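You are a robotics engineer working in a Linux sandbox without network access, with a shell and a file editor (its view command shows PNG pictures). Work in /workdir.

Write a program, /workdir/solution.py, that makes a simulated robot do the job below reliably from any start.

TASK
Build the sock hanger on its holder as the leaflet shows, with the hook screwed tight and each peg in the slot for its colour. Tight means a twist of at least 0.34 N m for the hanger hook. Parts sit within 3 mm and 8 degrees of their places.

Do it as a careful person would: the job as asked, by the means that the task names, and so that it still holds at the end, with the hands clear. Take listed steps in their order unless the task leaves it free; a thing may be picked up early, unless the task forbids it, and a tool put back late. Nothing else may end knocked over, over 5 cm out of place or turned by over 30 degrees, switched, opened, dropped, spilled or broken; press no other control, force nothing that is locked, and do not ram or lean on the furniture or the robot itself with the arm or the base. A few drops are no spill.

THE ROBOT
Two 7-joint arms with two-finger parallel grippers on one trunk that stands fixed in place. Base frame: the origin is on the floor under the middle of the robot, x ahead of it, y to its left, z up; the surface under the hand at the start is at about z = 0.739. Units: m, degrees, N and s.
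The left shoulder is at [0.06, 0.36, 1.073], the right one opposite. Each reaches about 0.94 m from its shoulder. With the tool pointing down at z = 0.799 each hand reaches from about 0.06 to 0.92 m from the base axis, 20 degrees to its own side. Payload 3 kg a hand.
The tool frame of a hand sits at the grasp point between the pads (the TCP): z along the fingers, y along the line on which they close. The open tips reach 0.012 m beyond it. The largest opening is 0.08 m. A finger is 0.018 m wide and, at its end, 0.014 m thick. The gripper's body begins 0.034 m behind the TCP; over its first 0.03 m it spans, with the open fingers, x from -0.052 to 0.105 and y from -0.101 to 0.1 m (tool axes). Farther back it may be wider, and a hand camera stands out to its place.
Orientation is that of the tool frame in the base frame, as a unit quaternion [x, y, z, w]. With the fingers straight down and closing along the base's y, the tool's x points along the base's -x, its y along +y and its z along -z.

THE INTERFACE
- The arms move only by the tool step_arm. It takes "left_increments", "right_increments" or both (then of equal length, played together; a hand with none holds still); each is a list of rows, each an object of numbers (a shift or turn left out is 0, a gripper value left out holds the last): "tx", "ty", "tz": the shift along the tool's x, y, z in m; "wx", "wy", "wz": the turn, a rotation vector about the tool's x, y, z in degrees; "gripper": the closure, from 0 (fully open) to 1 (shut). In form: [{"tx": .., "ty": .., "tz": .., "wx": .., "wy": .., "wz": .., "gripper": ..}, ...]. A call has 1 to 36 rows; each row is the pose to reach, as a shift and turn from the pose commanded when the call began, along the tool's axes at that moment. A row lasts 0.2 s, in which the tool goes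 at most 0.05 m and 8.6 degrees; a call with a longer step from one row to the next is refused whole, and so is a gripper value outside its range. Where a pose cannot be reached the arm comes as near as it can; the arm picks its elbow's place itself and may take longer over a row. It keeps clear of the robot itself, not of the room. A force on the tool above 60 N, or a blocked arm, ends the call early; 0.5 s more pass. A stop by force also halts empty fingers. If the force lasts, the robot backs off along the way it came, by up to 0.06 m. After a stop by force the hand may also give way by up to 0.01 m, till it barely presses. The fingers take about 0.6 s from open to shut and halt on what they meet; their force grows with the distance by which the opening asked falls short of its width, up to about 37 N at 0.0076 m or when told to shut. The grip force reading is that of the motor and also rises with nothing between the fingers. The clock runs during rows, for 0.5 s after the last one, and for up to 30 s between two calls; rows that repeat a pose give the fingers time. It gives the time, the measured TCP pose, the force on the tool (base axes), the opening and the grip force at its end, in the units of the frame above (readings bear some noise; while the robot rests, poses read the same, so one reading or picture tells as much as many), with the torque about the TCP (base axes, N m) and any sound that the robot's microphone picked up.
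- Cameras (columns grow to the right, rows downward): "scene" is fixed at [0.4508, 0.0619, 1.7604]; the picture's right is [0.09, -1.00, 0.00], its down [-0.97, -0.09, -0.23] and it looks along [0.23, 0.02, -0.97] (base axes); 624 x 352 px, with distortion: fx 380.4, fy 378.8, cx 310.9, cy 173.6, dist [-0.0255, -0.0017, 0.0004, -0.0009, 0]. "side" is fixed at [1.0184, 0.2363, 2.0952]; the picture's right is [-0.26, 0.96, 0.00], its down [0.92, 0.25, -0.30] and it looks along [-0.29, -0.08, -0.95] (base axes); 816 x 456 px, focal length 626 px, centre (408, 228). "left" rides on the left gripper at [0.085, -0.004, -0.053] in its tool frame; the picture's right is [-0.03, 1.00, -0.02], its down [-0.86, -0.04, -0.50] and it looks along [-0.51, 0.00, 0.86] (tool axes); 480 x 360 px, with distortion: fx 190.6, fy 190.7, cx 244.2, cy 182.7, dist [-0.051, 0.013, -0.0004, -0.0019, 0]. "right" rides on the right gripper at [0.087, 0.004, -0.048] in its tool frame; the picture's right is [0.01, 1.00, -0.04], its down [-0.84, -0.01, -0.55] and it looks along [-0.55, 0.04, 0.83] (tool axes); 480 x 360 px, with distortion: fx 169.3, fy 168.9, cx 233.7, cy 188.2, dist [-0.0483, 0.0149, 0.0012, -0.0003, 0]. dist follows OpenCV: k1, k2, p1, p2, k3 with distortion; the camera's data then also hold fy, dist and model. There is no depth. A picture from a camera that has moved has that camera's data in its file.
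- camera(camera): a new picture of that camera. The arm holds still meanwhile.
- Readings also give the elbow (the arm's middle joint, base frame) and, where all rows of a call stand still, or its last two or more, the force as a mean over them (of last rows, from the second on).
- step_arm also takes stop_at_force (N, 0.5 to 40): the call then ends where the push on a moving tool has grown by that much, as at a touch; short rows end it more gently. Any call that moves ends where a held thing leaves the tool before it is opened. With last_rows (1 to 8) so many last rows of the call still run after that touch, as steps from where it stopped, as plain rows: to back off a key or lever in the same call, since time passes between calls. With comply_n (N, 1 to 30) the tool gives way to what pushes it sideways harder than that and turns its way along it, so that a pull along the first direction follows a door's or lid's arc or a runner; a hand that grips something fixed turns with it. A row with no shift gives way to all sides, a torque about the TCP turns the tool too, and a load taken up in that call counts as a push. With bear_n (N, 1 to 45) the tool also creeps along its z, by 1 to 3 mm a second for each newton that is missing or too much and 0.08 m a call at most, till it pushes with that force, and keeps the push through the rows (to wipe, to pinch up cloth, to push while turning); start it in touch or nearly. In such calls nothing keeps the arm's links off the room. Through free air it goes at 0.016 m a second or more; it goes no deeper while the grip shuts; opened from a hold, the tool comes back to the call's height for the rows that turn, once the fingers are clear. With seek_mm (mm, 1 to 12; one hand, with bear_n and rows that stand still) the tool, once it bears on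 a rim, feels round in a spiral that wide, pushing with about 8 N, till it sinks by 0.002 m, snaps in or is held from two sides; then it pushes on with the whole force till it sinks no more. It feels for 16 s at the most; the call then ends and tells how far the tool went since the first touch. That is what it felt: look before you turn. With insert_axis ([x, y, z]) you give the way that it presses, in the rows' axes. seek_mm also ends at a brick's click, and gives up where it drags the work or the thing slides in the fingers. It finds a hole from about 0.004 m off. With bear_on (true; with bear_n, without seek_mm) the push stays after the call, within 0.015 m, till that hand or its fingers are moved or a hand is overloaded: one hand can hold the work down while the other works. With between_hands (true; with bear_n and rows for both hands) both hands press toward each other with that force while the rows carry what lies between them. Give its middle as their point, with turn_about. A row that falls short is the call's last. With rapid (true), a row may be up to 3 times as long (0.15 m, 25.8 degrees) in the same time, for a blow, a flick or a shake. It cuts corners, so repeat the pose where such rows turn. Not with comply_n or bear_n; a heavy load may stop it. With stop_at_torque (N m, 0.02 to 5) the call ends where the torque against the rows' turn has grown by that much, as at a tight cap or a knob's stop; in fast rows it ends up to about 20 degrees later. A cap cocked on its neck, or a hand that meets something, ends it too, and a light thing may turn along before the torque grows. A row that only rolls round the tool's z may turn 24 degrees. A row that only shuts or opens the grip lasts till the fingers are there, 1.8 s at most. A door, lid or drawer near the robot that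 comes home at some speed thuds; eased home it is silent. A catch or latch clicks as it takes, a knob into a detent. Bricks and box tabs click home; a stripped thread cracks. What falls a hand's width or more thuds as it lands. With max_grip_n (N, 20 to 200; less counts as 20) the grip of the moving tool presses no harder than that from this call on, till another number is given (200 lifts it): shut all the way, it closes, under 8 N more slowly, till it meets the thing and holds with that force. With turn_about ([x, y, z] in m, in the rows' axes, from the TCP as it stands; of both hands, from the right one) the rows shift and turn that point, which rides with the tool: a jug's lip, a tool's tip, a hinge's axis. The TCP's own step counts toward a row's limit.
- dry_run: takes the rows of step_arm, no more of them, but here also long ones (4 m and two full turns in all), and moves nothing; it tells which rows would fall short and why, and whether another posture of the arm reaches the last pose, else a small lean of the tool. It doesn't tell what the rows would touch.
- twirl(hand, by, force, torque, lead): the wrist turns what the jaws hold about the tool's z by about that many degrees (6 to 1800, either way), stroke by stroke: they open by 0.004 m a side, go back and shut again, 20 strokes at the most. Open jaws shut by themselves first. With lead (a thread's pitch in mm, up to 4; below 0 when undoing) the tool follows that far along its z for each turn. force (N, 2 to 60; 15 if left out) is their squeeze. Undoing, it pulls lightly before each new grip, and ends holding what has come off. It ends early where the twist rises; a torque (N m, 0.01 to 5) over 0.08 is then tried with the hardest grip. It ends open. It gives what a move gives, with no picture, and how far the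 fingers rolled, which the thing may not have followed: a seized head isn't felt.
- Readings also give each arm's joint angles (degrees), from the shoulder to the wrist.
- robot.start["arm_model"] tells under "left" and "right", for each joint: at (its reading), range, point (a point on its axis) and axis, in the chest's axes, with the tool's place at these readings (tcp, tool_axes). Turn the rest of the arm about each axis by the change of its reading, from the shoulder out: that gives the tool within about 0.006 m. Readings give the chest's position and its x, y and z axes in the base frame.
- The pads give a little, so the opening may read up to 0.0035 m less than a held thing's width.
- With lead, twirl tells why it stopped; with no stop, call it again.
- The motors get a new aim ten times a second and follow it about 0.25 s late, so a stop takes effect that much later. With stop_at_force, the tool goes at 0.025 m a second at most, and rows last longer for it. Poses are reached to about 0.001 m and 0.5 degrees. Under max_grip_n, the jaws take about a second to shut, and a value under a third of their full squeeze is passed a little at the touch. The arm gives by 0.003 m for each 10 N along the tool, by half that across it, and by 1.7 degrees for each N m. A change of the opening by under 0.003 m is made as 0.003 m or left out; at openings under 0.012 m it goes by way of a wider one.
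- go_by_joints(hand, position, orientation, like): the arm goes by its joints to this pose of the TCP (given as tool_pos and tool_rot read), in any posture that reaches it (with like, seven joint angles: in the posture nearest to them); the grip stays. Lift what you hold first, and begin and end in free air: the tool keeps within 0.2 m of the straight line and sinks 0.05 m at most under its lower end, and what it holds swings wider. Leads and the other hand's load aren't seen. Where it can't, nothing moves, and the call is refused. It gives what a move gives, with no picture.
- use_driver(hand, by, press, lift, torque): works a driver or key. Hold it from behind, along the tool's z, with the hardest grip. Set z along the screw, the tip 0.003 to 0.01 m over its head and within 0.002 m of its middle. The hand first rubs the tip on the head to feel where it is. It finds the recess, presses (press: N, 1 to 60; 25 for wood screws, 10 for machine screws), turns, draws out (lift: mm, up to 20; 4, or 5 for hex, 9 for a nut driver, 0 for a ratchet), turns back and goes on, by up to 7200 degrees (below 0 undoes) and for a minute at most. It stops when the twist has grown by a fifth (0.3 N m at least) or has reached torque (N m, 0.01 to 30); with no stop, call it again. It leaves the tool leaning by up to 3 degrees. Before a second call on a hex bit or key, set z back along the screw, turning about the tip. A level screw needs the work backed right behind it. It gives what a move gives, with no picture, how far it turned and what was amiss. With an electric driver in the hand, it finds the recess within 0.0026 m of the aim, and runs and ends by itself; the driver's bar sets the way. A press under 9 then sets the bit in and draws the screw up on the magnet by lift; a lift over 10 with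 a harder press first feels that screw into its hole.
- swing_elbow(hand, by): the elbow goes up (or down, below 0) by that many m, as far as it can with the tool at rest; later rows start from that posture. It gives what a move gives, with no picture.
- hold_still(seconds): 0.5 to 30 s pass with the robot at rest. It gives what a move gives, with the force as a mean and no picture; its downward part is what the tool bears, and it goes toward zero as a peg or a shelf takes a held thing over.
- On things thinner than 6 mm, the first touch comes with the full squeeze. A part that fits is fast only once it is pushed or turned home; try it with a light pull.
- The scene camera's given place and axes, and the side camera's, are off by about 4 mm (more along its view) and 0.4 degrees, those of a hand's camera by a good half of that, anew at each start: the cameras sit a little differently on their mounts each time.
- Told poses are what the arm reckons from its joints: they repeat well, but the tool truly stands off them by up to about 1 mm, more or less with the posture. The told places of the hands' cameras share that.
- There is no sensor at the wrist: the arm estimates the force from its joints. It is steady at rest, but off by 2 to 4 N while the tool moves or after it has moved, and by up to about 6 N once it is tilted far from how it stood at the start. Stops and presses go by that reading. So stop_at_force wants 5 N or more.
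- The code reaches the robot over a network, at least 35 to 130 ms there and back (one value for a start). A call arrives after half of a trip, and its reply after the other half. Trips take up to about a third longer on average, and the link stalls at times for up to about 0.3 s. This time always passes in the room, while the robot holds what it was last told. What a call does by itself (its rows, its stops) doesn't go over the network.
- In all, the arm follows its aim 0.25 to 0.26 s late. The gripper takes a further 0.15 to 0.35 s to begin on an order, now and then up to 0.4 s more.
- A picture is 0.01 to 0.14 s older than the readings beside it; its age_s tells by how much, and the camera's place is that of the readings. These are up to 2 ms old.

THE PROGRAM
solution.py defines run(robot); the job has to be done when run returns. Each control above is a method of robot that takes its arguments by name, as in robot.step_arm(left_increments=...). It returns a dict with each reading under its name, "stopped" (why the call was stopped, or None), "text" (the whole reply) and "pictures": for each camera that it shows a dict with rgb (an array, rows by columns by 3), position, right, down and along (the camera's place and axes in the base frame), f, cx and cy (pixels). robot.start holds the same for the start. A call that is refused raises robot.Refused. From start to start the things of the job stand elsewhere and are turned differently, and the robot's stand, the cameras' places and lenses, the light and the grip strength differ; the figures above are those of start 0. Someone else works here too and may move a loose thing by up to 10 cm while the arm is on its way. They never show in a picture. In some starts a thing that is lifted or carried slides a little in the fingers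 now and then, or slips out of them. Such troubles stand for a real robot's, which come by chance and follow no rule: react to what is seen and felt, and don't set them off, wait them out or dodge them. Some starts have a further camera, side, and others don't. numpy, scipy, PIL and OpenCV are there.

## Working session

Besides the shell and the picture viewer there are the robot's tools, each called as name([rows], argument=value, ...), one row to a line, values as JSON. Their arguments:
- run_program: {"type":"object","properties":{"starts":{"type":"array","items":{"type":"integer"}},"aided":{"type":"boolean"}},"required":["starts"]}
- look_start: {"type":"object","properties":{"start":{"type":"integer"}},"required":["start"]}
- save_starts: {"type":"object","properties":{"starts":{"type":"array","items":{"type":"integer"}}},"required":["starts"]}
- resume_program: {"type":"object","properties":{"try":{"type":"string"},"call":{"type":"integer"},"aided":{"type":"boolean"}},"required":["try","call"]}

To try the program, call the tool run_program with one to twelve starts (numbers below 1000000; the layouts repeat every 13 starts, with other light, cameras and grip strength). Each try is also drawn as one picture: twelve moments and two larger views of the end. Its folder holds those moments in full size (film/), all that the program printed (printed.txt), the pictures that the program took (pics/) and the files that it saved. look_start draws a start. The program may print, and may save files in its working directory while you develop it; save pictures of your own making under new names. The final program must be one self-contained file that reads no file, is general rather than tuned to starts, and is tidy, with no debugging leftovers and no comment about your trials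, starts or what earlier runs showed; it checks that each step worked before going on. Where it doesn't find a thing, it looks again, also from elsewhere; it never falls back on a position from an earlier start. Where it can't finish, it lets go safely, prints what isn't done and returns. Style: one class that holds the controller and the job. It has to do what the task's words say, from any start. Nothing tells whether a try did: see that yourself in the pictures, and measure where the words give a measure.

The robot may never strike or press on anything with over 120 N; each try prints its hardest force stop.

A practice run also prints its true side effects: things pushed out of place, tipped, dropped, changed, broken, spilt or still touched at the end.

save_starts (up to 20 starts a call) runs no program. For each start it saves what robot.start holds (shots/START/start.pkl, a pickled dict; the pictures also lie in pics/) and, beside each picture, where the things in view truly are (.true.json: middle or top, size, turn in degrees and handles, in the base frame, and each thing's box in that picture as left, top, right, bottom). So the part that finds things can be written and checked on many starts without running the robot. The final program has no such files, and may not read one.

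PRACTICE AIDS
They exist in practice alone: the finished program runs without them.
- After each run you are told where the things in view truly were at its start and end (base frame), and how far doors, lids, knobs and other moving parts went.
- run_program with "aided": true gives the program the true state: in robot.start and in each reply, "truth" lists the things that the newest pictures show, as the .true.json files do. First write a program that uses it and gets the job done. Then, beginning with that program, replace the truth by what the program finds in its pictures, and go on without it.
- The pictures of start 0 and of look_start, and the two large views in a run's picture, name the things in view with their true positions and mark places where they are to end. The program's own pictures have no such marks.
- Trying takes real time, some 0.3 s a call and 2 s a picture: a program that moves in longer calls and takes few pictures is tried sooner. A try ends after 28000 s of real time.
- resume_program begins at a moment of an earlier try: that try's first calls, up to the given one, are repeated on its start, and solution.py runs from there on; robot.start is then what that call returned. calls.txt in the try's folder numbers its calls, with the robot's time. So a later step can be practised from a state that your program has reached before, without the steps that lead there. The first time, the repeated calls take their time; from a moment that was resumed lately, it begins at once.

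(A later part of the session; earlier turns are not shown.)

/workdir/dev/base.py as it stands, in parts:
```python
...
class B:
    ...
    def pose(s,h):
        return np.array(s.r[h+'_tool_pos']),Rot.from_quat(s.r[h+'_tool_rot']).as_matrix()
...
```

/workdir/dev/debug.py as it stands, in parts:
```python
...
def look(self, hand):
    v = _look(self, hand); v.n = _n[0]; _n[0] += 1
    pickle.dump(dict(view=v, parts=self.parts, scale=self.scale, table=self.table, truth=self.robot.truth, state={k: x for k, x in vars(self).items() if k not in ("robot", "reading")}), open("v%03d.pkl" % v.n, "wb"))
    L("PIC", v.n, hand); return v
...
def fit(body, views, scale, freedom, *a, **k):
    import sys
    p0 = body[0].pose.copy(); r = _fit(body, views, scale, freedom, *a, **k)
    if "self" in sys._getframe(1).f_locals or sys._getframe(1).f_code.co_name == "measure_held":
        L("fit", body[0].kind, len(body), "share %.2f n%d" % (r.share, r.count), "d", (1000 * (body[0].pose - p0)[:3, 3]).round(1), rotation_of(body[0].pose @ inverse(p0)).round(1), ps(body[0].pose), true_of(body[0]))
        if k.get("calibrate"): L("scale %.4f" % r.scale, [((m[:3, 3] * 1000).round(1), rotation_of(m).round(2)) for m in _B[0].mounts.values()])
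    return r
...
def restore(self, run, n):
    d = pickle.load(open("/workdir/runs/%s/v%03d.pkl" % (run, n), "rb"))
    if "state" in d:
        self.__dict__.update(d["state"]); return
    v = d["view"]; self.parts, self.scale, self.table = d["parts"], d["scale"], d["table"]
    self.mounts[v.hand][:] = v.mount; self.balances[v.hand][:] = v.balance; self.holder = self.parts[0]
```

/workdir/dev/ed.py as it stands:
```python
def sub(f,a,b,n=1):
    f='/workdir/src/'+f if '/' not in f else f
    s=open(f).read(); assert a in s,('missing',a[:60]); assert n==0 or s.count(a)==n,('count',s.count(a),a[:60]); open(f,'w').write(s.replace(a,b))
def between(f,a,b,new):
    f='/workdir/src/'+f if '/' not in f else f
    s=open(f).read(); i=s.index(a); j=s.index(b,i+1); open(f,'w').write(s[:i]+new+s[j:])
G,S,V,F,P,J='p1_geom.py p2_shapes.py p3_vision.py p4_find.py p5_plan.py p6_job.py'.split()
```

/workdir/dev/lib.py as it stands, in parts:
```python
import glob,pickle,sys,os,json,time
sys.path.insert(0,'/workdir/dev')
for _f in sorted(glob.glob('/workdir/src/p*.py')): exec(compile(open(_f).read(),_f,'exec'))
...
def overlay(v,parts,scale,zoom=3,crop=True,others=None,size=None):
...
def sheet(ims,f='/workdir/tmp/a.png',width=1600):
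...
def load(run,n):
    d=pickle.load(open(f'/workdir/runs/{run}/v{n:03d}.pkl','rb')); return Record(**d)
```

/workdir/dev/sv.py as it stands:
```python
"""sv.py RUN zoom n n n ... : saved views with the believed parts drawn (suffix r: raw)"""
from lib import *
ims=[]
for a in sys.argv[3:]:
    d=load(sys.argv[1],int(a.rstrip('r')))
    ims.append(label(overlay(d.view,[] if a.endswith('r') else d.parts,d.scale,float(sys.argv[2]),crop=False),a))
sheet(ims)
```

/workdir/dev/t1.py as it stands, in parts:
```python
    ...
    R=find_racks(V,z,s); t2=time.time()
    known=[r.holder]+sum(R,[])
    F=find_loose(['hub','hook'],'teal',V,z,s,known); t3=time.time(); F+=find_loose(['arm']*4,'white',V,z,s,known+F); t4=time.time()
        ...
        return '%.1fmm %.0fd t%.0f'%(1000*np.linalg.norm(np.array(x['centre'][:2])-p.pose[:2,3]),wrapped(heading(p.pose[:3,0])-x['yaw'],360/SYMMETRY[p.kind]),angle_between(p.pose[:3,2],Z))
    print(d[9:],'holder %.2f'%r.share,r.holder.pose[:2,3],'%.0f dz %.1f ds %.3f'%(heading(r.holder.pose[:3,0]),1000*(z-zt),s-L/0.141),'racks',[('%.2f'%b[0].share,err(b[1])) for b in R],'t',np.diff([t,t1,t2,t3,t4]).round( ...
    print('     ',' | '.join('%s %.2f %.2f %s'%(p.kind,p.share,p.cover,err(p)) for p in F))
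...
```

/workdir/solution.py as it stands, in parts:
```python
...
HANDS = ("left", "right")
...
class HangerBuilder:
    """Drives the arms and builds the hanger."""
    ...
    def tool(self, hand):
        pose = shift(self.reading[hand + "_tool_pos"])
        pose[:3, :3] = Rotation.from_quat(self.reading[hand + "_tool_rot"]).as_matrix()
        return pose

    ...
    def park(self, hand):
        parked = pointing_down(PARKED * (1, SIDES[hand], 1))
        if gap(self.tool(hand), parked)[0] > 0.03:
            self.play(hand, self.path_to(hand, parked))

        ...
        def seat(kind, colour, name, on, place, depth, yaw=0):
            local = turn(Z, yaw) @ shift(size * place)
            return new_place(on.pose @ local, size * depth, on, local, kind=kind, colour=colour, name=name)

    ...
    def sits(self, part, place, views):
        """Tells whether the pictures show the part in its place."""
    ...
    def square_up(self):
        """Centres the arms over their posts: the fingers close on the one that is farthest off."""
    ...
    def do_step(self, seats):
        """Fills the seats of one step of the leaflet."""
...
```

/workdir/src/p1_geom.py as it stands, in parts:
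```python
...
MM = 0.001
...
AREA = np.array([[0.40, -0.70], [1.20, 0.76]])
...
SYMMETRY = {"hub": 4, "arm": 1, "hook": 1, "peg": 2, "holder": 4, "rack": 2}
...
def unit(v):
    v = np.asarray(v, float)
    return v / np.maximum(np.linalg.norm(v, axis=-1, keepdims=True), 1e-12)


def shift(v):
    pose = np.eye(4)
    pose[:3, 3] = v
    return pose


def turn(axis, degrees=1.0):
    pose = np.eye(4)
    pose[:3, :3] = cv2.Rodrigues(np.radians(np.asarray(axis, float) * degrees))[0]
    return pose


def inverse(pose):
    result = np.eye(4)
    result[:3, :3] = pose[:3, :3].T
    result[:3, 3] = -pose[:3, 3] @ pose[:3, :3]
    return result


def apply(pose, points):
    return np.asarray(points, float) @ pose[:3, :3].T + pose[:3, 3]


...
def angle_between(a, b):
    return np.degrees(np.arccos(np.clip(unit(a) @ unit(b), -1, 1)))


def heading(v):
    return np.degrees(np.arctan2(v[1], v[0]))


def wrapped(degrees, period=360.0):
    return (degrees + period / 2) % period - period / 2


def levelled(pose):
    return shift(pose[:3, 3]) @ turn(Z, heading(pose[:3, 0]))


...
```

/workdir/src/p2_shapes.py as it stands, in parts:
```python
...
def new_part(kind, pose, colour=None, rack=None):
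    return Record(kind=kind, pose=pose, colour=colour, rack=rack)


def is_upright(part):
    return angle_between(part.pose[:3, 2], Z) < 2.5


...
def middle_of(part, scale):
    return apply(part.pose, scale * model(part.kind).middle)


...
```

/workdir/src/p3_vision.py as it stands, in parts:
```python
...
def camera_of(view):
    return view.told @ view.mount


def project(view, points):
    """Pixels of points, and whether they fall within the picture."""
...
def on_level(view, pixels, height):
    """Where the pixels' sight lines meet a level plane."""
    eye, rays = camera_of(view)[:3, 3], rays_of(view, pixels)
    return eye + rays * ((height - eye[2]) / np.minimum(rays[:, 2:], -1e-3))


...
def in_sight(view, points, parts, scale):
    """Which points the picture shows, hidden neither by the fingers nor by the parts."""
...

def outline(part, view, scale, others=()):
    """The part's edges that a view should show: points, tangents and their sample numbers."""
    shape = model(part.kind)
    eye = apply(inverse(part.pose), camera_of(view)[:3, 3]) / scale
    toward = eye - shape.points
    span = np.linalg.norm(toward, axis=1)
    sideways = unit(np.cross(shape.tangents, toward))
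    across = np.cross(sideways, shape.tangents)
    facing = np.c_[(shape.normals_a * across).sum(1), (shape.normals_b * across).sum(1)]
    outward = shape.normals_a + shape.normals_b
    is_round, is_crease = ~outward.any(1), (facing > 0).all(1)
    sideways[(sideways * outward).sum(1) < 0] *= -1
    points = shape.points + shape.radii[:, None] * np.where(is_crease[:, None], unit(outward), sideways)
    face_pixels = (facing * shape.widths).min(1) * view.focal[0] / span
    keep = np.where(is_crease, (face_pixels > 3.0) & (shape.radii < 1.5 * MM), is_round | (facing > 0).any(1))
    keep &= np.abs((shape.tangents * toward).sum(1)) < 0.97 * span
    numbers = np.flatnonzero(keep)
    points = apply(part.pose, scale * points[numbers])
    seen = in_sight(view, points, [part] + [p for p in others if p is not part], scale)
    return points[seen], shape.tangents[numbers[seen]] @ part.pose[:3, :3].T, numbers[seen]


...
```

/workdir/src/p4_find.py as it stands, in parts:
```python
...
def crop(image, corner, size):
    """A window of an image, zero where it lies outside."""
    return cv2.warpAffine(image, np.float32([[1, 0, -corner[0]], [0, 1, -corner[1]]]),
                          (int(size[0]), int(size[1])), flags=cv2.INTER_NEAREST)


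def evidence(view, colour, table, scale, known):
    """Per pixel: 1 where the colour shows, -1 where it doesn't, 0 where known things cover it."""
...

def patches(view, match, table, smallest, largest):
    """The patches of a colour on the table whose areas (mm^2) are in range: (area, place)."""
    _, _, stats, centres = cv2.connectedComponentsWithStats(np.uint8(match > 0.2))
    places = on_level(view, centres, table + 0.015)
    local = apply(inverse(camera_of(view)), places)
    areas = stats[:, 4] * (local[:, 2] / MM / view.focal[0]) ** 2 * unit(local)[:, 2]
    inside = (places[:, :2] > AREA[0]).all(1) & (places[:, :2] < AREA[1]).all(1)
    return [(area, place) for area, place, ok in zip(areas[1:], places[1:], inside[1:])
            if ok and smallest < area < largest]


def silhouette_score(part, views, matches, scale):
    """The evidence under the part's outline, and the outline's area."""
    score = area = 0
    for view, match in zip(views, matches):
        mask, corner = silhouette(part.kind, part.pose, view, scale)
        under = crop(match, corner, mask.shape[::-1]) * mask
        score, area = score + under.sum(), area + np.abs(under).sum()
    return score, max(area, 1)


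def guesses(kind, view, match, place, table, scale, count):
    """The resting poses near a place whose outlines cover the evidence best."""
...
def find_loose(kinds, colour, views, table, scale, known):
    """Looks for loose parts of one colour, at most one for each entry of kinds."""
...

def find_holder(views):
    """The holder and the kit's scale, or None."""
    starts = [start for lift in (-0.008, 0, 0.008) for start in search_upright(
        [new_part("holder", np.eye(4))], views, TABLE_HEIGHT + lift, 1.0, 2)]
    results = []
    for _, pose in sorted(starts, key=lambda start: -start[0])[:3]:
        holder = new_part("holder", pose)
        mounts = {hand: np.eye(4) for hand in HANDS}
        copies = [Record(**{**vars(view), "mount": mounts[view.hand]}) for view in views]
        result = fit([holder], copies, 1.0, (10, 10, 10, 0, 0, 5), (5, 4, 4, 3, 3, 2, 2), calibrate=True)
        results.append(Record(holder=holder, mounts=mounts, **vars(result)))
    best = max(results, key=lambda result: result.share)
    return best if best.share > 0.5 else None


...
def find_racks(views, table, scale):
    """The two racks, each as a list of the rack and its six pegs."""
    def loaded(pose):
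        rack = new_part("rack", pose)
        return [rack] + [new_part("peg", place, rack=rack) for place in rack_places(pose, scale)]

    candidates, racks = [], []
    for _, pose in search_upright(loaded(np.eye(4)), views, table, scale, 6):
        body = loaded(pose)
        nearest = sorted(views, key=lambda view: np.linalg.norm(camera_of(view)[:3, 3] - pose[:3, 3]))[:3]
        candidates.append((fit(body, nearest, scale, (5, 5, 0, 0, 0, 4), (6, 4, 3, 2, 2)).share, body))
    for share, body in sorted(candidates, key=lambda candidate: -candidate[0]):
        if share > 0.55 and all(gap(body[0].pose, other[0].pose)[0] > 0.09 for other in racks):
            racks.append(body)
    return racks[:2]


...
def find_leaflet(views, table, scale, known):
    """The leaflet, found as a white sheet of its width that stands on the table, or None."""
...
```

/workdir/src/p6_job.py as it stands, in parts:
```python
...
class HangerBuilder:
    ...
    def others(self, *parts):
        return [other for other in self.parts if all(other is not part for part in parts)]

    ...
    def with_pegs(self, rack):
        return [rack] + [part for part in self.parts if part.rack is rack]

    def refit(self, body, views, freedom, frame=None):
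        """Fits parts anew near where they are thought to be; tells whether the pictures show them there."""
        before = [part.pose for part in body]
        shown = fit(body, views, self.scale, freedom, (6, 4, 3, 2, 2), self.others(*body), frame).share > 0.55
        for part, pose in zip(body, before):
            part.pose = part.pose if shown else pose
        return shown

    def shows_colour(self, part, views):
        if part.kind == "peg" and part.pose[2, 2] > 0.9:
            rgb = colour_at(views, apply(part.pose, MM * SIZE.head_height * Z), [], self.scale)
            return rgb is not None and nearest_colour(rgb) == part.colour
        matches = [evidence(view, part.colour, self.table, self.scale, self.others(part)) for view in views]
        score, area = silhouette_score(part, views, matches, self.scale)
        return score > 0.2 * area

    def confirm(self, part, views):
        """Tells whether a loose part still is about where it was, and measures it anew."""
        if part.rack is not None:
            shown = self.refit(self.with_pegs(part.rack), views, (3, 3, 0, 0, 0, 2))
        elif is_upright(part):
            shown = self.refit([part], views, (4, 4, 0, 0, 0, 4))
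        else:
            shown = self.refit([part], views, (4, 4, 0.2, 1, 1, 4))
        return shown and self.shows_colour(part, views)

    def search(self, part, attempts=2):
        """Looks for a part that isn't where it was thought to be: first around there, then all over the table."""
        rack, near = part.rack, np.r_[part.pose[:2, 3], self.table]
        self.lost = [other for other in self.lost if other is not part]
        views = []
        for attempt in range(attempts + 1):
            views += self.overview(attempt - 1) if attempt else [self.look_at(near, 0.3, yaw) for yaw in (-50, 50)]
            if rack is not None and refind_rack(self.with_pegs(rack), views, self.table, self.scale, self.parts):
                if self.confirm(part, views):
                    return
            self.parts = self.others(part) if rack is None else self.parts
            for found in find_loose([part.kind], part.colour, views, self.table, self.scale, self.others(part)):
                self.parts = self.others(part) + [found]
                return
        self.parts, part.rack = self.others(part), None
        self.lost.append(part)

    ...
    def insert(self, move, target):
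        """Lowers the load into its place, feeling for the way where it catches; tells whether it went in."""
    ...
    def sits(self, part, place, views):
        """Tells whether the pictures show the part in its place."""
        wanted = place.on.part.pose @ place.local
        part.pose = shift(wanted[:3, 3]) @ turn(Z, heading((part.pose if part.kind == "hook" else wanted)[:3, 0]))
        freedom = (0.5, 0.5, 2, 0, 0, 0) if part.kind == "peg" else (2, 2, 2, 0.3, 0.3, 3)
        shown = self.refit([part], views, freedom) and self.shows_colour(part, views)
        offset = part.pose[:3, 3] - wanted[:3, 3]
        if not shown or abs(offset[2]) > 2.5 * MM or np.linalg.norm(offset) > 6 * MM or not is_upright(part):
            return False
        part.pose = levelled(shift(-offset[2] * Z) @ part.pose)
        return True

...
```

```bash
cd /workdir; grep -n "fit arm\|=next_move\|=insert\|=press\|PIC\|feel_in" runs/011_start1/log.txt | sed 's/  */ /g' | cut -c1-170 | tail -32
```

```text
405: fit arm 1 share 0.47 n69 d [-1.8 1.7 3.7] [ 4.1 4.3 -0. ] (656.4 89.9 818.7|y136.9 t14.5) TRUE d[ 9.8 -8.8 5.1] y-43.0 t14
406: fit arm 1 share 0.23 n33 d [ 0.6 -1.1 -1.1] [0.4 0.4 0. ] (648.3 96.7 827.9|y137.1 t20.1) TRUE d[ 12.8 -10.9 -3.7] y-43.0 t14
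407: fit arm 1 share 0.37 n51 d [-1. 1.1 1.9] [ 0.8 0.8 -0. ] (662.6 84.1 819.3|y136.9 t19.3) TRUE d[ 4.2 -3.7 4.7] y-43.0 t14
408: fit arm 1 share 0.31 n48 d [-0.8 0.1 1.9] [-0.2 -0.3 0. ] (652.4 92.9 833.3|y137.1 t19.2) TRUE d[ 8.8 -7.2 -9.2] y-43.0 t14
409: fit arm 1 share 0.63 n92 d [ 1.6 -1.5 -0.6] [3.9 4.2 0. ] (657.0 89.2 821.2|y137.0 t14.8) TRUE d[ 9.2 -8.2 2.6] y-43.0 t14
410: fit arm 1 share 0.25 n37 d [ 1. -1.6 -2.8] [-2.3 -2.5 0. ] (646.0 98.8 833.1|y137.1 t16.2) TRUE d[ 15.6 -13.5 -9.2] y-43.0 t14
411: fit arm 1 share 0.39 n55 d [ 1.3 -1.3 2.3] [3.1 3.4 0. ] (666.0 80.8 823.4|y137.0 t15.8) TRUE d[0.3 0.1 0.4] y-43.0 t14
412: fit arm 1 share 0.21 n33 d [-0.6 -0.1 0.9] [-0.5 -0.6 0.1] (653.7 91.7 836.1|y137.1 t18.7) TRUE d[ 7.6 -6.1 -12. ] y-43.0 t14
413: fit arm 1 share 0.66 n97 d [ 0.6 -0.5 -4.3] [3.9 4.2 0. ] (657.0 89.2 821.3|y137.0 t14.7) TRUE d[ 9.1 -8.1 2.5] y-43.0 t14
414: fit arm 1 share 0.28 n45 d [ 0.7 -0.5 -2. ] [-0.2 -0.2 0. ] (646.8 98.8 837.6|y137.1 t19.3) TRUE d[ 14.5 -13.2 -13.5] y-43.0 t14
415: fit arm 1 share 0.45 n66 d [-3.5 3.3 5.8] [ 3. 3.2 -0.1] (658.8 87.7 818.5|y136.9 t16.1) TRUE d[ 7.6 -6.9 5.3] y-43.0 t14
416: fit arm 1 share 0.19 n26 d [-0.3 -0.3 0.8] [0.6 0.7 0. ] (651.6 93.7 827.5|y137.1 t20.5) TRUE d[ 9.5 -7.9 -3.4] y-43.0 t14
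417: fit arm 1 share 0.38 n54 d [ 1.1 -0.9 1.5] [ 0.7 0.7 -0. ] (655.2 91.1 818.7|y136.9 t19.5) TRUE d[ 11.7 -10.7 5.4] y-43.0 t14
418: fit arm 1 share 0.24 n33 d [ 1.6 -2. -3.1] [-2.3 -2.4 0. ] (645.3 99.6 828.1|y137.1 t16.2) TRUE d[ 16.4 -14.4 -4.2] y-43.0 t14
425: =press 0.02822 
426: feel_in left
431: =press 0.01062 
432: feel_in left
437: =press 0.01292 
438: =insert False 
447: PIC 31 left
454: PIC 32 right
460: PIC 33 right
464: PIC 34 right
469: PIC 35 left
473: PIC 36 left
477: PIC 37 left
484: PIC 38 right
488: PIC 39 right
493: PIC 40 left
497: PIC 41 left
501: PIC 42 left
```

```bash
cd /workdir; grep -n "=next_move" -A14 runs/011_start1/log.txt | grep "next_move\|fit arm\|PIC\|reach_for" | sed 's/  */ /g' | cut -c1-190 | tail -22; grep -n "=next_move" runs/011_start1/log.txt | tail -1 | cut -d: -f1; sed -n '/PIC 26/,/PIC 28/p' runs/011_start1/log.txt | sed 's/  */ /g' | cut -c1-150 | head -24; rm -f tmp/a.png; python dev/sv.py 011_start1 1.5 26 27
```

```text
93: =next_move move[0.0 left hub/teal(570.4 5.9 733.3|y155.2 t0.0) grip(0.0 0.0 28.2|y-0.0 t180.0) end(712.4 38.0 785.6|y49.3 t0.0) final=hub] 
100- PIC 14 left
106- reach_for left (570.3 5.6 761.4|y154.9 t180.0) 0.068
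141: =next_move move[6.6 left arm/white(758.6 107.7 733.3|y-85.7 t0.0) grip(-5.1 0.0 22.1|y180.0 t180.0) end(655.4 -23.7 802.1|y-132.7 t0.0) final=arm 3] 
147- PIC 17 left
149- fit arm 1 share 0.92 n159 d [-0.2 -0.2 -0. ] [ 0. -0. -0.1] (758.5 107.5 733.3|y-85.8 t0.0) TRUE d[-0.5 0.5 -0.8] y-86.0 t0
153- reach_for left (758.1 112.6 755.4|y94.2 t180.0) 0.036
186: =next_move move[2.2 left arm/white(611.1 227.1 733.3|y11.9 t0.0) grip(25.6 0.0 22.1|y-0.0 t180.0) end(769.3 99.6 802.1|y47.3 t0.0) final=arm 1] 
192- PIC 20 left
194- fit arm 1 share 0.60 n110 d [-0.1 -0.2 -0. ] [-0. 0. -1.6] (611.1 226.9 733.3|y10.3 t0.0) TRUE d[-7.1 -0.9 -0.8] y10.0 t0
198- reach_for left (636.3 231.5 755.4|y10.3 t180.0) 0.036
238: =next_move move[1.9 left arm/white(592.5 365.0 733.3|y54.1 t0.0) grip(-35.9 0.0 22.1|y180.0 t180.0) end(774.1 -19.0 802.1|y-42.7 t0.0) final=arm 4] 
245- PIC 24 left
247- fit arm 1 share 0.93 n165 d [ 0.5 -0.4 -0. ] [-0. 0. -0.1] (593.1 364.6 733.3|y54.0 t0.0) TRUE d[-0.1 0.4 -0.8] y54.0 t0
251- reach_for left (572.0 335.5 755.4|y-126.0 t180.0) 0.036
284: =next_move move[0.2 left arm/white(734.0 352.8 732.2|y75.0 t3.0) grip(-20.5 0.0 22.1|y-0.0 t180.0) end(650.7 94.9 802.1|y137.3 t0.0) final=arm 2] 
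290- PIC 27 left
292- fit arm 1 share 0.67 n110 d [-0.5 0.8 -0. ] [1.9 0.2 1.5] (733.5 353.6 732.1|y76.5 t1.2) TRUE d[ -3.4 -12.8 0.3] y-104.0 t0
296- reach_for left (728.5 334.0 754.5|y76.5 t178.8) 0.036
284
 PIC 26 left
 sits arm/white(775.6 -18.3 801.9|y-42.5 t0.2) arm 4 [view26]
 fit arm 1 share 0.97 n148 d [1.9 0.9 0.8] [ 0. -0. 0.5] (776.0 -18.6 802.9|y-42.3 t0.1) TRUE d[ 0. 0.6 -0.4] y-42.0 t0
 shows_colour arm/white(776.0 -18.6 802.9|y-42.3 t0.1) [view26]
 =shows_colour True 
 =sits True 
 next_move [arm 2]
 =next_move move[0.2 left arm/white(734.0 352.8 732.2|y75.0 t3.0) grip(-20.5 0.0 22.1|y-0.0 t180.0) end(650.7 94.9 802.1|y137.3 t0.0) final=arm 2] 
 carry_out move[0.2 left arm/white(734.0 352.8 732.2|y75.0 t3.0) grip(-20.5 0.0 22.1|y-0.0 t180.0) end(650.7 94.9 802.1|y137.3 t0.0) final=arm 2]
 pick move[0.2 left arm/white(734.0 352.8 732.2|y75.0 t3.0) grip(-20.5 0.0 22.1|y-0.0 t180.0) end(650.7 94.9 802.1|y137.3 t0.0) final=arm 2]
 travel left (728.4 334.1 815.2|y75.0 t177.0) 0.08
 #97 l 12r g80 [729.5 333.9 814.6] F [0.8, 1.2, 0.6] Tz 0.23 w79.7/0 q [-23 45 28 98 -24 42 -89] t178 
 =travel True 
 PIC 27 left
 confirm arm/white(734.0 352.8 732.2|y75.0 t3.0) [view27]
 fit arm 1 share 0.67 n110 d [-0.5 0.8 -0. ] [1.9 0.2 1.5] (733.5 353.6 732.1|y76.5 t1.2) TRUE d[ -3.4 -12.8 0.3] y-104.0 t0
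 shows_colour arm/white(733.5 353.6 732.1|y76.5 t1.2) [view27]
 =shows_colour True 
 =confirm True 
 reach_for left (728.5 334.0 754.5|y76.5 t178.8) 0.036
 #99 l 1r g36 [729.3 334.3 814.2] F [2.2, 0.9, 1.0] Tz 0.15 w36.5/0 q [-23 45 28 98 -24 42 -89] t180 
 #100 l 2r [729. 334.2 793.9] F [-0.8, 0.3, 1.2] Tz 0.21 w36.5/0 q [-21 46 25 97 -26 40 -86] t181 
 #101 l 8r {'stop_at_force': 9} [729.2 333.9 754.1] F [1.0, 4.1, -0.5] Tz 0.1 w36.5/0 q [-19 51 23 95 -28 38 -85] t183 
 =reach_for True 
```

View /workdir/tmp/a.png

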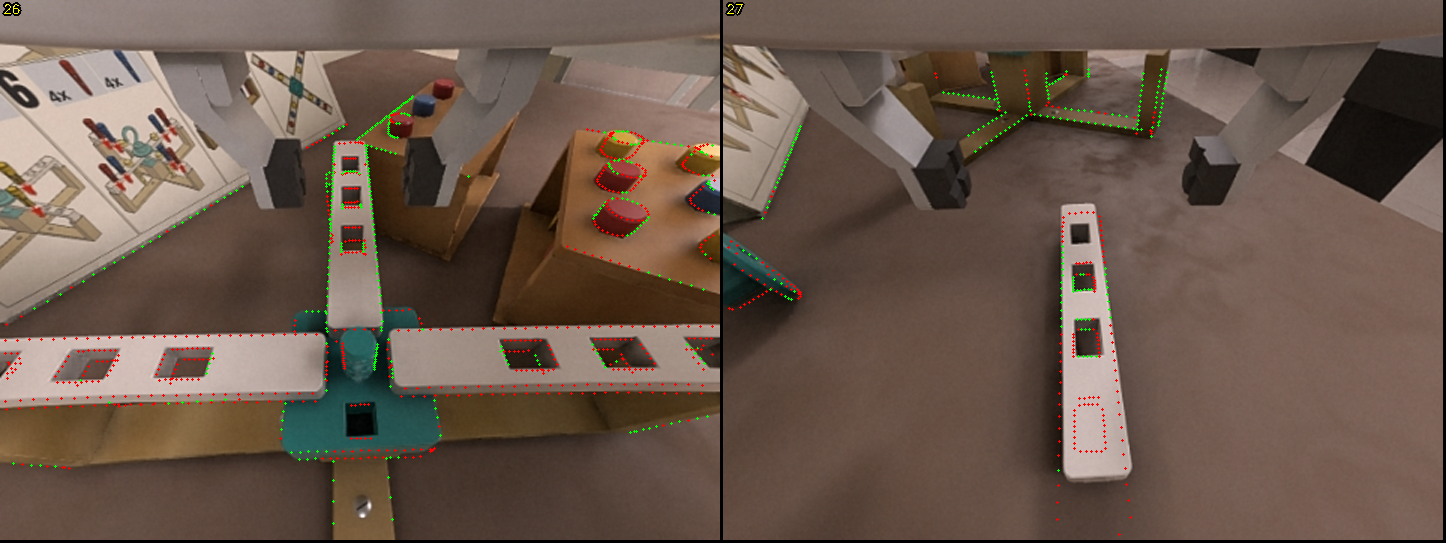

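```bash
cd /workdir; cat >> dev/lib.py <<'E'
def survey_views(run,count=13):
    st=load(run,count+1).state
    V=[load(run,n).view for n in range(count)]
    for v in V: v.mount=st['mounts'][v.hand]; v.balance=st['balances'][v.hand]
    return V,Record(**st)
E
cat > dev/t4.py <<'E'
from lib import *
V,st=survey_views(sys.argv[1])
known=[p for p in st.parts if p.kind!='arm']
ims=[]
_id=identify
def identify(kinds,views,matches,*a):
    r=_id(kinds,views,matches,*a)
    print([v.n for v in views],a[0],None if r is None else (r.pose[:3,3],heading(r.pose[:3,0]),r.share,r.cover))
    if r is not None:
      for v,m in zip(views,matches):
        ims.append(overlay(v,[r],st.scale,2,size=260))
        w=Record(**vars(v)); w.rgb=np.uint8(np.dstack([m*127+127]*3)); ims.append(overlay(w,[r],st.scale,2,size=260))
    return r
import lib; lib.identify=identify
find_loose(['arm']*4,'white',V,st.table,st.scale,known)
sheet(ims)
E
rm -f tmp/a.png; OMP_NUM_THREADS=1 python dev/t4.py 011_start1
```

```text
[8, 7, 9] [0.758  0.1108 0.7483] (array([0.7586, 0.1077, 0.7333]), np.float64(-85.7198827441213), np.float64(0.9561688311688312), np.float32(0.8000161))
[10, 11, 5] [0.6197 0.2326 0.7483] (array([0.6111, 0.2271, 0.7333]), np.float64(11.873768968640594), np.float64(0.7284552845528456), np.float32(0.53398734))
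[5, 11, 8] [0.506  0.1105 0.7483] None
[12, 1, 4] [ 0.4602 -0.1225  0.7483] None
[8, 3, 1] [0.4593 0.154  0.7483] None
[2, 3, 11] [0.5889 0.3584 0.7483] (array([0.5925, 0.365 , 0.7333]), np.float64(54.10394240442865), np.float64(0.9166666666666666), np.float32(0.7848158))
[5, 11, 8] [0.506  0.1105 0.7483] None
[12, 1, 4] [ 0.4602 -0.1225  0.7483] None
[8, 3, 1] [0.4593 0.154  0.7483] None
[8, 1, 12] [0.4548 0.0205 0.7483] None
[1, 8, 0] [0.408  0.1412 0.7483] None
[10, 2, 3] [0.7332 0.3501 0.7483] (array([0.734 , 0.3528, 0.7322]), np.float64(75.01555421471944), np.float64(0.7164179104477612), np.float32(0.70580053))
```

View /workdir/tmp/a.png

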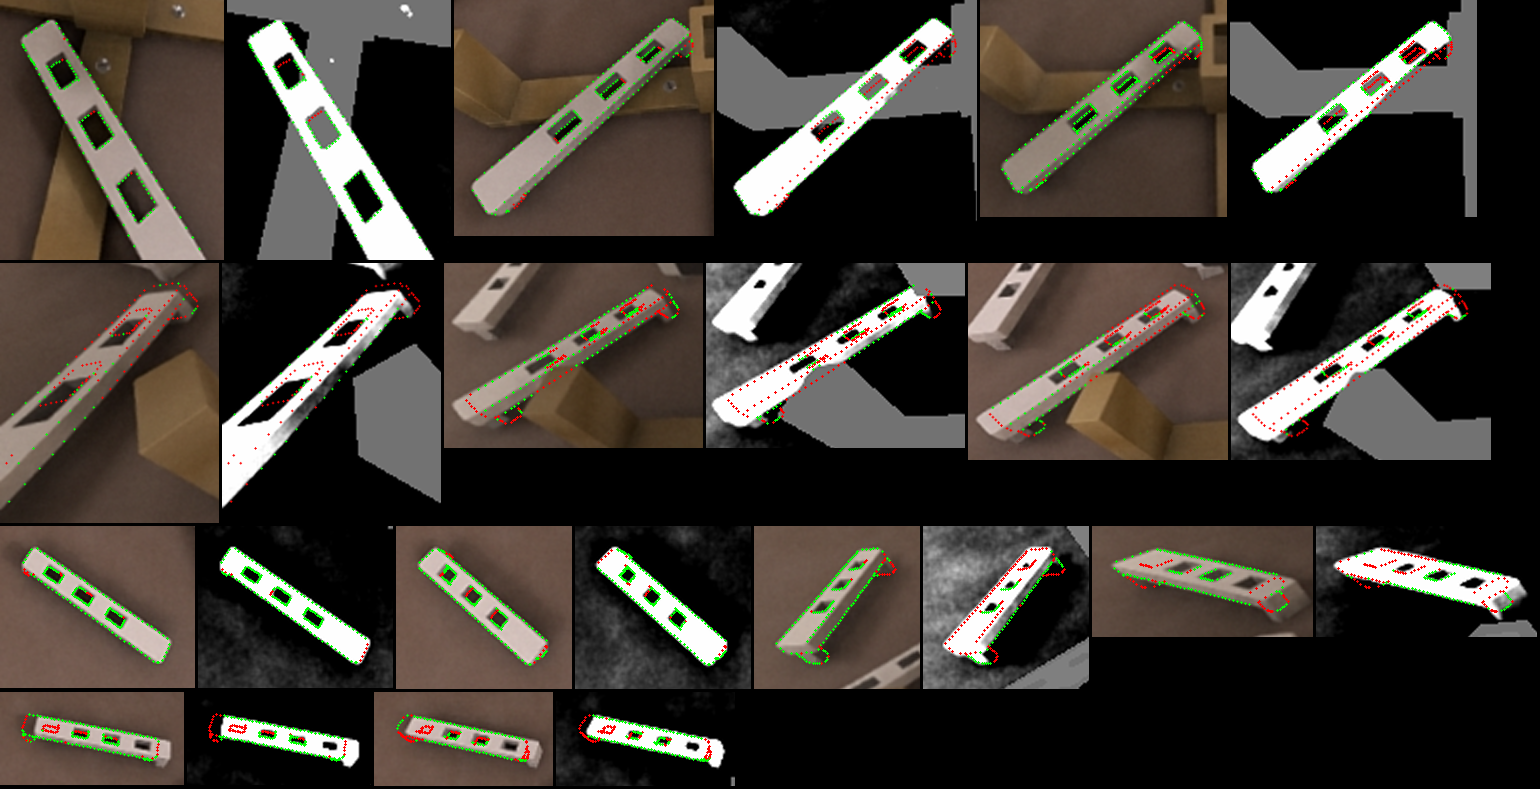

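```bash
cd /workdir; cat > tmp/e.py <<'E'
import sys; sys.path.insert(0,'/workdir/dev')
from ed import *
sub(V,'''def outline(part, view''','''def best_views(views, place, parts, scale):
    """The three views that show most of the ground round a place, from nearby and from above."""
    points = place + 0.035 * np.array(list(product(range(-2, 3), range(-2, 3), [0])))
    merits = []
    for view in views:
        toward = camera_of(view)[:3, 3] - place
        merits.append(in_sight(view, points, parts, scale).mean() ** 3 * toward[2] / (toward @ toward))
    return [views[n] for n in np.argsort(merits)[::-1][:3] if merits[n] >= 0.1 * max(merits)]


def outline(part, view''')
sub(F,'''        nearest = sorted(views, key=lambda view: np.linalg.norm(camera_of(view)[:3, 3] - pose[:3, 3]))[:3]
        candidates.append((fit(body, nearest, scale, (5, 5, 0, 0, 0, 4), (6, 4, 3, 2, 2)).share, body))''',
'''        chosen = best_views(views, middle_of(body[0], scale), [], scale)
        candidates.append((fit(body, chosen, scale, (5, 5, 0, 0, 0, 4), (6, 4, 3, 2, 2)).share, body))''')
between(F,'def identify(','def find_holder','''def look_alikes(part):
    """The part in poses that a fit can mistake for one another: an arm slid along itself or turned end for end."""
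    slides = product((0, 180), (0, -7, 7, -14, 14)) if part.kind == "arm" else [(0, 0)]
    return [new_part(part.kind, part.pose @ turn(Z, yaw) @ shift(x * MM * X)) for yaw, x in slides]


def best_match(candidates, views, matches, scale, known):
    """Fits each of the guessed parts to the pictures, and gives the one that explains them best."""
    for part in candidates:
        lean = 8 if part.kind in ("hook", "peg") else 0.5
        fit([part], views, scale, (10, 10, 0.3, lean, lean, 10), (5, 4, 3), known)
        result = fit([part], views, scale, (3, 3, 1, 2 + lean, 2 + lean, 5), (3, 2, 2), known)
        score, area = silhouette_score(part, views, matches, scale)
        part.share, part.cover = result.share * (result.count > 30), score / area
        part.merit = max(score, 0) * part.share ** 2 * (1.2 if is_upright(part) else 1)
    return max(candidates, key=lambda part: part.merit)


def identify(kinds, views, matches, place, table, scale, known):
    """The part that best explains the patch at a place, or None."""
    best = best_match([new_part(kind, pose) for kind in kinds for view, match in zip(views[:2], matches)
                       for pose in guesses(kind, view, match, place, table, scale, 6)], views, matches, scale, known)
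    best = best_match(look_alikes(best), views, matches, scale, known)
    if best.share < 0.55 or best.cover < 0.3:
        return None
    if is_upright(best):
        best.pose = levelled(shift((table - best.pose[2, 3]) * Z) @ best.pose)
    return best


def find_loose(kinds, colour, views, table, scale, known):
    """Looks for loose parts of one colour, at most one for each entry of kinds."""
    kinds, found, tried = list(kinds), [], []
    while kinds:
        matches = {id(view): evidence(view, colour, table, scale, known + found) for view in views}
        seeds = [seed for view in views
                 for seed in patches(view, matches[id(view)], table, 120 if "peg" in kinds else 450, 14000)]
        part = None
        for _, place in sorted(seeds, key=lambda seed: -seed[0]):
            if sum(np.linalg.norm(place - other) < 0.03 for other in tried) > 1 or len(tried) > 20:
                continue
            chosen = best_views(views, place, known, scale)
            shown = [matches[id(view)] for view in chosen]
            there = [crop(match, project(view, place)[0] - 12, (25, 25)).max() > 0.5 for view, match in zip(chosen, shown)]
            if np.mean(there) > 0.6:
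                part = identify(sorted(set(kinds)), chosen, shown, place, table, scale, known + found)
                if part is not None:
                    break
                tried.append(place)
        if part is None:
            break
        part.colour = colour
        found.append(part)
        kinds.remove(part.kind)
    return found


''')
between(F,'def patches(','def silhouette_score','''def patches(view, match, table, smallest, largest):
    """The patches of a colour on the table whose areas (mm^2) are in range: (promise, place)."""
    _, labels, stats, centres = cv2.connectedComponentsWithStats(np.uint8(match > 0.2))
    places = on_level(view, centres, table + 0.015)
    local = apply(inverse(camera_of(view)), places)
    areas = stats[:, 4] * (local[:, 2] / MM / view.focal[0]) ** 2 * unit(local)[:, 2]
    inside = (places[:, :2] > AREA[0]).all(1) & (places[:, :2] < AREA[1]).all(1)
    whole = (stats[:, :2] > 0).all(1) & (stats[:, :2] + stats[:, 2:4] < match.shape[::-1]).all(1)
    promises = whole + np.bincount(labels.ravel(), match.ravel()) / stats[:, 4] * areas / (areas + 2 * smallest)
    return [(promises[n], places[n]) for n in range(1, len(areas)) if inside[n] and smallest < areas[n] < largest]


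''')
between(J,'    def confirm(self','    def search(self','''    def confirm(self, part, views):
        """Tells whether a loose part still is about where it was, and measures it anew."""
        if part.rack is not None:
            return self.refit(self.with_pegs(part.rack), views, (3, 3, 0, 0, 0, 2)) and self.shows_colour(part, views)
        freedom = (4, 4, 0, 0, 0, 4) if is_upright(part) else (4, 4, 0.2, 1, 1, 4)
        guess = max(look_alikes(part), key=lambda guess: fit(
            [guess], views, self.scale, freedom, (6, 4, 3), self.others(part)).share)
        part.pose = guess.pose
        return self.refit([part], views, freedom) and self.shows_colour(part, views)

''')
sub(J,'''(0.5, 0.5, 2, 0, 0, 0) if part.kind == "peg" else (2, 2, 2, 0.3, 0.3, 3)''','''(2, 2, 2, 0.3, 0.3, 3) if part.kind == "arm" else (0.4, 0.4, 2, 0, 0, 3)''')
E
python tmp/e.py; cat > dev/t4.py <<'E'
from lib import *
for run in sys.argv[1:]:
    V,st=survey_views(run); t=time.time()
    T={(x['name'],*x['centre']):x for n in range(13) for x in load(run,n).truth or []}.values()
    z,s=st.table,st.scale
    R=find_racks(V,z,s); known=[st.holder]+sum(R,[]); lf=find_leaflet(V,z,s,known); known+=[lf]
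    F=find_loose(['hub','hook'],'teal',V,z,s,known); F+=find_loose(['arm']*4,'white',V,z,s,known+F)
    def err(p):
        c=[x for x in T if p.kind in x['name']]
        if not c: return ''
        x=min(c,key=lambda x:np.linalg.norm(np.array(x['centre'][:2])-p.pose[:2,3]))
        return '%.1fmm %.0fd t%.0f'%(1000*np.linalg.norm(np.array(x['centre'][:2])-p.pose[:2,3]),wrapped(heading(p.pose[:3,0])-x['yaw'],360/SYMMETRY[p.kind]),angle_between(p.pose[:3,2],Z))
    print(run,len(R),'%.0fs'%(time.time()-t),' | '.join('%s %.2f %.2f %s'%(p.kind,p.share,p.cover,err(p)) for p in F))
E
export OMP_NUM_THREADS=1; python dev/t4.py 011_start0 011_start1 & python dev/t4.py 011_start2 011_start3; wait; sed -i "s/\[('%.2f'%b\[0\].share,err(b\[1\])) for b in R\]/len(R)/" dev/t1.py; (python dev/t1.py 0 > tmp/o0 & python dev/t1.py 1 > tmp/o1; wait; cat tmp/o0 tmp/o1 | grep -v holder | cut -c5-)
```

```text
011_start0 2 22s hub 0.94 0.96 0.7mm -0d t0 | hook 0.94 0.76  | arm 0.87 0.91 0.1mm -0d t3 | arm 0.89 0.84 0.4mm 0d t3 | arm 0.92 0.76 0.8mm 0d t0 | arm 0.92 0.93 0.8mm -0d t0
011_start1 2 23s hub 0.94 0.91 0.5mm 0d t0 | hook 0.89 0.83  | arm 0.87 0.79 1.0mm 0d t0 | arm 0.85 0.83 0.8mm 0d t0 | arm 0.89 0.74 0.6mm 0d t0 | arm 0.95 0.71 0.4mm 0d t0
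011_start2 2 23s hub 0.86 0.84 1.5mm -0d t0 | hook 0.87 0.93  | arm 0.86 0.97 1.6mm -0d t0 | arm 0.86 0.94 0.7mm 1d t0 | arm 0.93 0.96 0.7mm 0d t0 | arm 0.89 0.90 0.8mm 0d t0
011_start3 2 28s hub 0.92 0.90 1.2mm -0d t0 | hook 0.90 0.91  | arm 0.86 0.77 0.5mm 1d t0 | arm 0.84 0.79 0.7mm -0d t0 | arm 0.87 0.83 1.0mm 0d t0 | arm 0.93 0.60 0.5mm 0d t0
  hub 0.95 0.95 1.0mm 0d t0 | hook 0.86 0.80  | arm 0.90 0.74 0.5mm 0d t3 | arm 0.85 0.83 2.7mm 0d t0 | arm 0.89 0.73 1.0mm 0d t0 | arm 0.81 0.72 1.5mm -0d t3
  hub 0.91 0.90 0.7mm 0d t0 | hook 0.89 0.93  | arm 0.87 0.70 0.9mm 0d t0 | arm 0.89 0.81 1.5mm 0d t0 | arm 0.80 0.73 0.6mm -0d t0 | arm 0.90 0.53 1.6mm 0d t0
  hub 0.90 0.94 2.4mm 0d t0 | hook 0.85 0.75  | arm 0.83 0.79 1.7mm 1d t0 | arm 0.94 0.91 2.7mm -0d t0 | arm 0.72 0.95 233.2mm -96d t98 | arm 0.81 0.81 1.8mm -0d t0
  hub 0.92 0.95 1.4mm 0d t0 | hook 0.89 0.88  | arm 0.96 0.86 2.3mm 0d t0 | arm 0.83 0.88 2.0mm -0d t0 | arm 0.94 0.93 2.4mm -0d t0 | arm 0.81 0.86 2.1mm 0d t0
  hub 0.90 0.83 0.9mm -0d t0 | hook 0.83 0.79  | arm 0.94 0.83 2.3mm 0d t0 | arm 0.86 0.38 2.5mm -0d t0 | arm 0.92 0.79 2.4mm 1d t3 | arm 0.82 0.59 2.2mm 0d t0
  hub 0.97 0.97 1.4mm 0d t0 | hook 0.84 0.78  | arm 0.85 0.73 2.3mm -0d t0 | arm 0.87 0.85 2.3mm 0d t0 | arm 0.92 0.87 0.7mm -0d t0 | arm 0.88 0.73 3.2mm 0d t4
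  hub 0.87 0.79 1.4mm -0d t0 | hook 0.89 0.73  | arm 0.85 0.85 1.3mm 0d t3 | arm 0.91 0.68 1.0mm -0d t0 | arm 0.93 0.85 1.0mm 0d t0 | arm 0.84 0.71 1.3mm -1d t0
  hub 0.86 0.85 2.1mm -0d t0 | hook 0.91 0.93  | arm 0.88 0.97 0.2mm -0d t3 | arm 0.94 0.94 1.2mm 1d t3 | arm 0.93 0.96 0.9mm 0d t0 | arm 0.86 0.94 0.7mm 0d t0
  hub 0.90 0.92 1.2mm 1d t0 | hook 0.86 0.68  | arm 0.87 0.69 1.4mm 1d t0 | arm 0.93 0.89 1.0mm -0d t0 | arm 0.94 0.94 1.3mm 0d t4 | arm 0.93 0.82 4.9mm 1d t9
  hub 0.91 0.79 3.7mm 1d t0 | hook 0.82 0.71  | arm 0.85 0.54 3.1mm 0d t0 | arm 0.95 0.83 3.3mm 0d t0 | arm 0.89 0.52 2.8mm 0d t0 | arm 0.90 0.51 2.7mm -0d t0
  hub 0.89 0.80 0.3mm 0d t0 | hook 0.88 0.72  | arm 0.86 0.86 1.6mm -1d t3 | arm 0.86 0.90 1.1mm 0d t0 | arm 0.96 0.93 1.9mm 0d t0 | arm 0.85 0.73 2.7mm 0d t0
  hub 0.95 0.93 2.4mm -0d t0 | hook 0.95 0.79  | arm 0.91 0.80 0.6mm 0d t0 | arm 0.92 0.82 2.4mm -0d t0 | arm 0.88 0.71 1.0mm 0d t0 | arm 0.95 0.76 2.8mm 0d t0
  hub 0.86 0.95 3.3mm -1d t0 | hook 0.85 0.86  | arm 0.89 0.96 1.9mm -0d t0 | arm 0.93 0.80 3.5mm -0d t0 | arm 0.91 0.92 4.0mm 0d t0 | arm 0.95 0.96 3.3mm 0d t0
```

```bash
cd /workdir; cat > tmp/e.py <<'E'
import sys; sys.path.insert(0,'/workdir/dev')
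from ed import *
sub(F,'''        lean = 8 if part.kind in ("hook", "peg") else 0.5
        fit([part], views, scale, (10, 10, 0.3, lean, lean, 10), (5, 4, 3), known)
        result = fit([part], views, scale, (3, 3, 1, 2 + lean, 2 + lean, 5), (3, 2, 2), known)
''','''        lean = 8 if part.kind in ("hook", "peg") else 0
        fit([part], views, scale, (10, 10, 0.3, lean, lean, 10), (5, 4, 3), known)
        result = fit([part], views, scale, (3, 3, 1, lean, lean, 5), (3, 2, 2), known)
''')
sub('/workdir/dev/t1.py',"known=[r.holder]+sum(R,[])","known=[r.holder]+sum(R,[]); known+=[find_leaflet(V,z,s,known)]")
E
python tmp/e.py; cat > dev/x.py <<'E'
def _build(self):
    restore(self,'011_start0',38); self.load=None
    self.aims = {hand: self.tool(hand) for hand in HANDS}
    hook=[p for p in self.parts if p.kind=='hook'][0]; seat=self.seats[5]
    self.sits(hook,seat,[self.look('left')]); seat.part=hook
    self.square_up()
    for i in (6,10,14): self.do_step(self.seats[i:i+4])
    self.square_up()
    for hand in HANDS: self.park(hand)
HangerBuilder.build=_build
E
cat src/p*.py dev/debug.py dev/x.py > solution.py; sed -n '226,232p' runs/011_start0/calls.txt | cut -c1-100; export OMP_NUM_THREADS=1; (python dev/t1.py 0 > tmp/o0 & python dev/t1.py 1 > tmp/o1; wait; cat tmp/o0 tmp/o1 | grep -v holder | tr '|' '\n' | grep arm | sort -k4 -n | tail -3; cat tmp/o0 tmp/o1 | grep -o arm | wc -l)
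```

```text
226 434.3 s step_arm
227 435.0 s step_arm
228 436.2 s step_arm
229 437.6 s step_arm
230 437.6 s camera
231 440.9 s step_arm
232 441.0 s camera
 arm 0.91 0.80 3.2mm -0d t0 
 arm 0.95 0.95 3.2mm 0d t0
 arm 0.91 0.92 3.8mm 0d t0 
52
```

resume_program(try="011_start0", call=229, aided=true)

```text
start 0: the program ran to its end; ended at 836 s after 174 calls; force stops 0; side effects: the hand isn't clear of sh peg2; picture: runs/012_start0/film.png
truly, at the start (base frame, m): hanger hub middle [0.749, 0.234, 0.765], turned -135.0 degrees; hanger arm middle [0.534, 0.34, 0.75], turned -63.0 degrees; hanger arm middle [0.687, 0.351, 0.75], turned -71.0 degrees; hanger arm middle [0.811, 0.422, 0.75], turned -56.0 degrees; hanger arm middle [0.625, 0.178, 0.75], turned 76.0 degrees; hanger peg middle [0.604, -0.134, 0.786], turned 95.0 degrees; hanger peg middle [0.652, -0.173, 0.786], turned 95.0 degrees; hanger peg middle [0.814, -0.14, 0.786], turned 97.0 degrees; hanger peg middle [0.645, -0.087, 0.786], turned -86.0 degrees; hanger peg middle [0.853, -0.091, 0.786], turned 97.0 degrees; hanger peg middle [0.6, -0.091, 0.786], turned 95.0 degrees; hanger peg middle [0.803, -0.054, 0.786], turned 97.0 degrees; hanger peg middle [0.859, -0.134, 0.786], turned 97.0 degrees; hanger peg middle [0.649, -0.13, 0.786], turned 95.0 degrees; hanger peg middle [0.848, -0.049, 0.786], turned -79.0 degrees; hanger peg middle [0.608, -0.177, 0.786], turned 92.0 degrees
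truly, at the end (base frame, m): hanger hub middle [0.704, 0.1, 0.815], turned -129.0 degrees; hanger arm middle [0.652, 0.039, 0.817], turned -131.0 degrees; hanger arm middle [0.641, 0.151, 0.817], turned 141.0 degrees; hanger arm middle [0.768, 0.052, 0.817], turned -37.0 degrees; hanger arm middle [0.751, 0.166, 0.817], turned 56.0 degrees; hanger peg middle [0.666, 0.056, 0.798], turned 50.0 degrees; hanger peg middle [0.66, 0.138, 0.88], turned 136.0 degrees; hanger peg middle [0.659, 0.137, 0.798], turned 139.0 degrees; hanger peg middle [0.75, 0.065, 0.798], turned -38.0 degrees; hanger peg middle [0.853, -0.091, 0.786], turned 97.0 degrees; hanger peg middle [0.6, -0.091, 0.786], turned 95.0 degrees; hanger peg middle [0.803, -0.054, 0.786], turned 97.0 degrees; hanger peg middle [0.859, -0.134, 0.786], turned 97.0 degrees; hanger peg middle [0.648, -0.13, 0.786], turned 95.0 degrees; hanger peg middle [0.848, -0.049, 0.786], turned -79.0 degrees; hanger peg middle [0.607, -0.177, 0.786], turned 92.0 degrees
^^^^^
  File "solution.py", line 1638, in do_step
    raise RuntimeError(f"no {seats[0].colour} {seats[0].kind} could be brought to its seat")
RuntimeError: no yellow peg could be brought to its seat
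```

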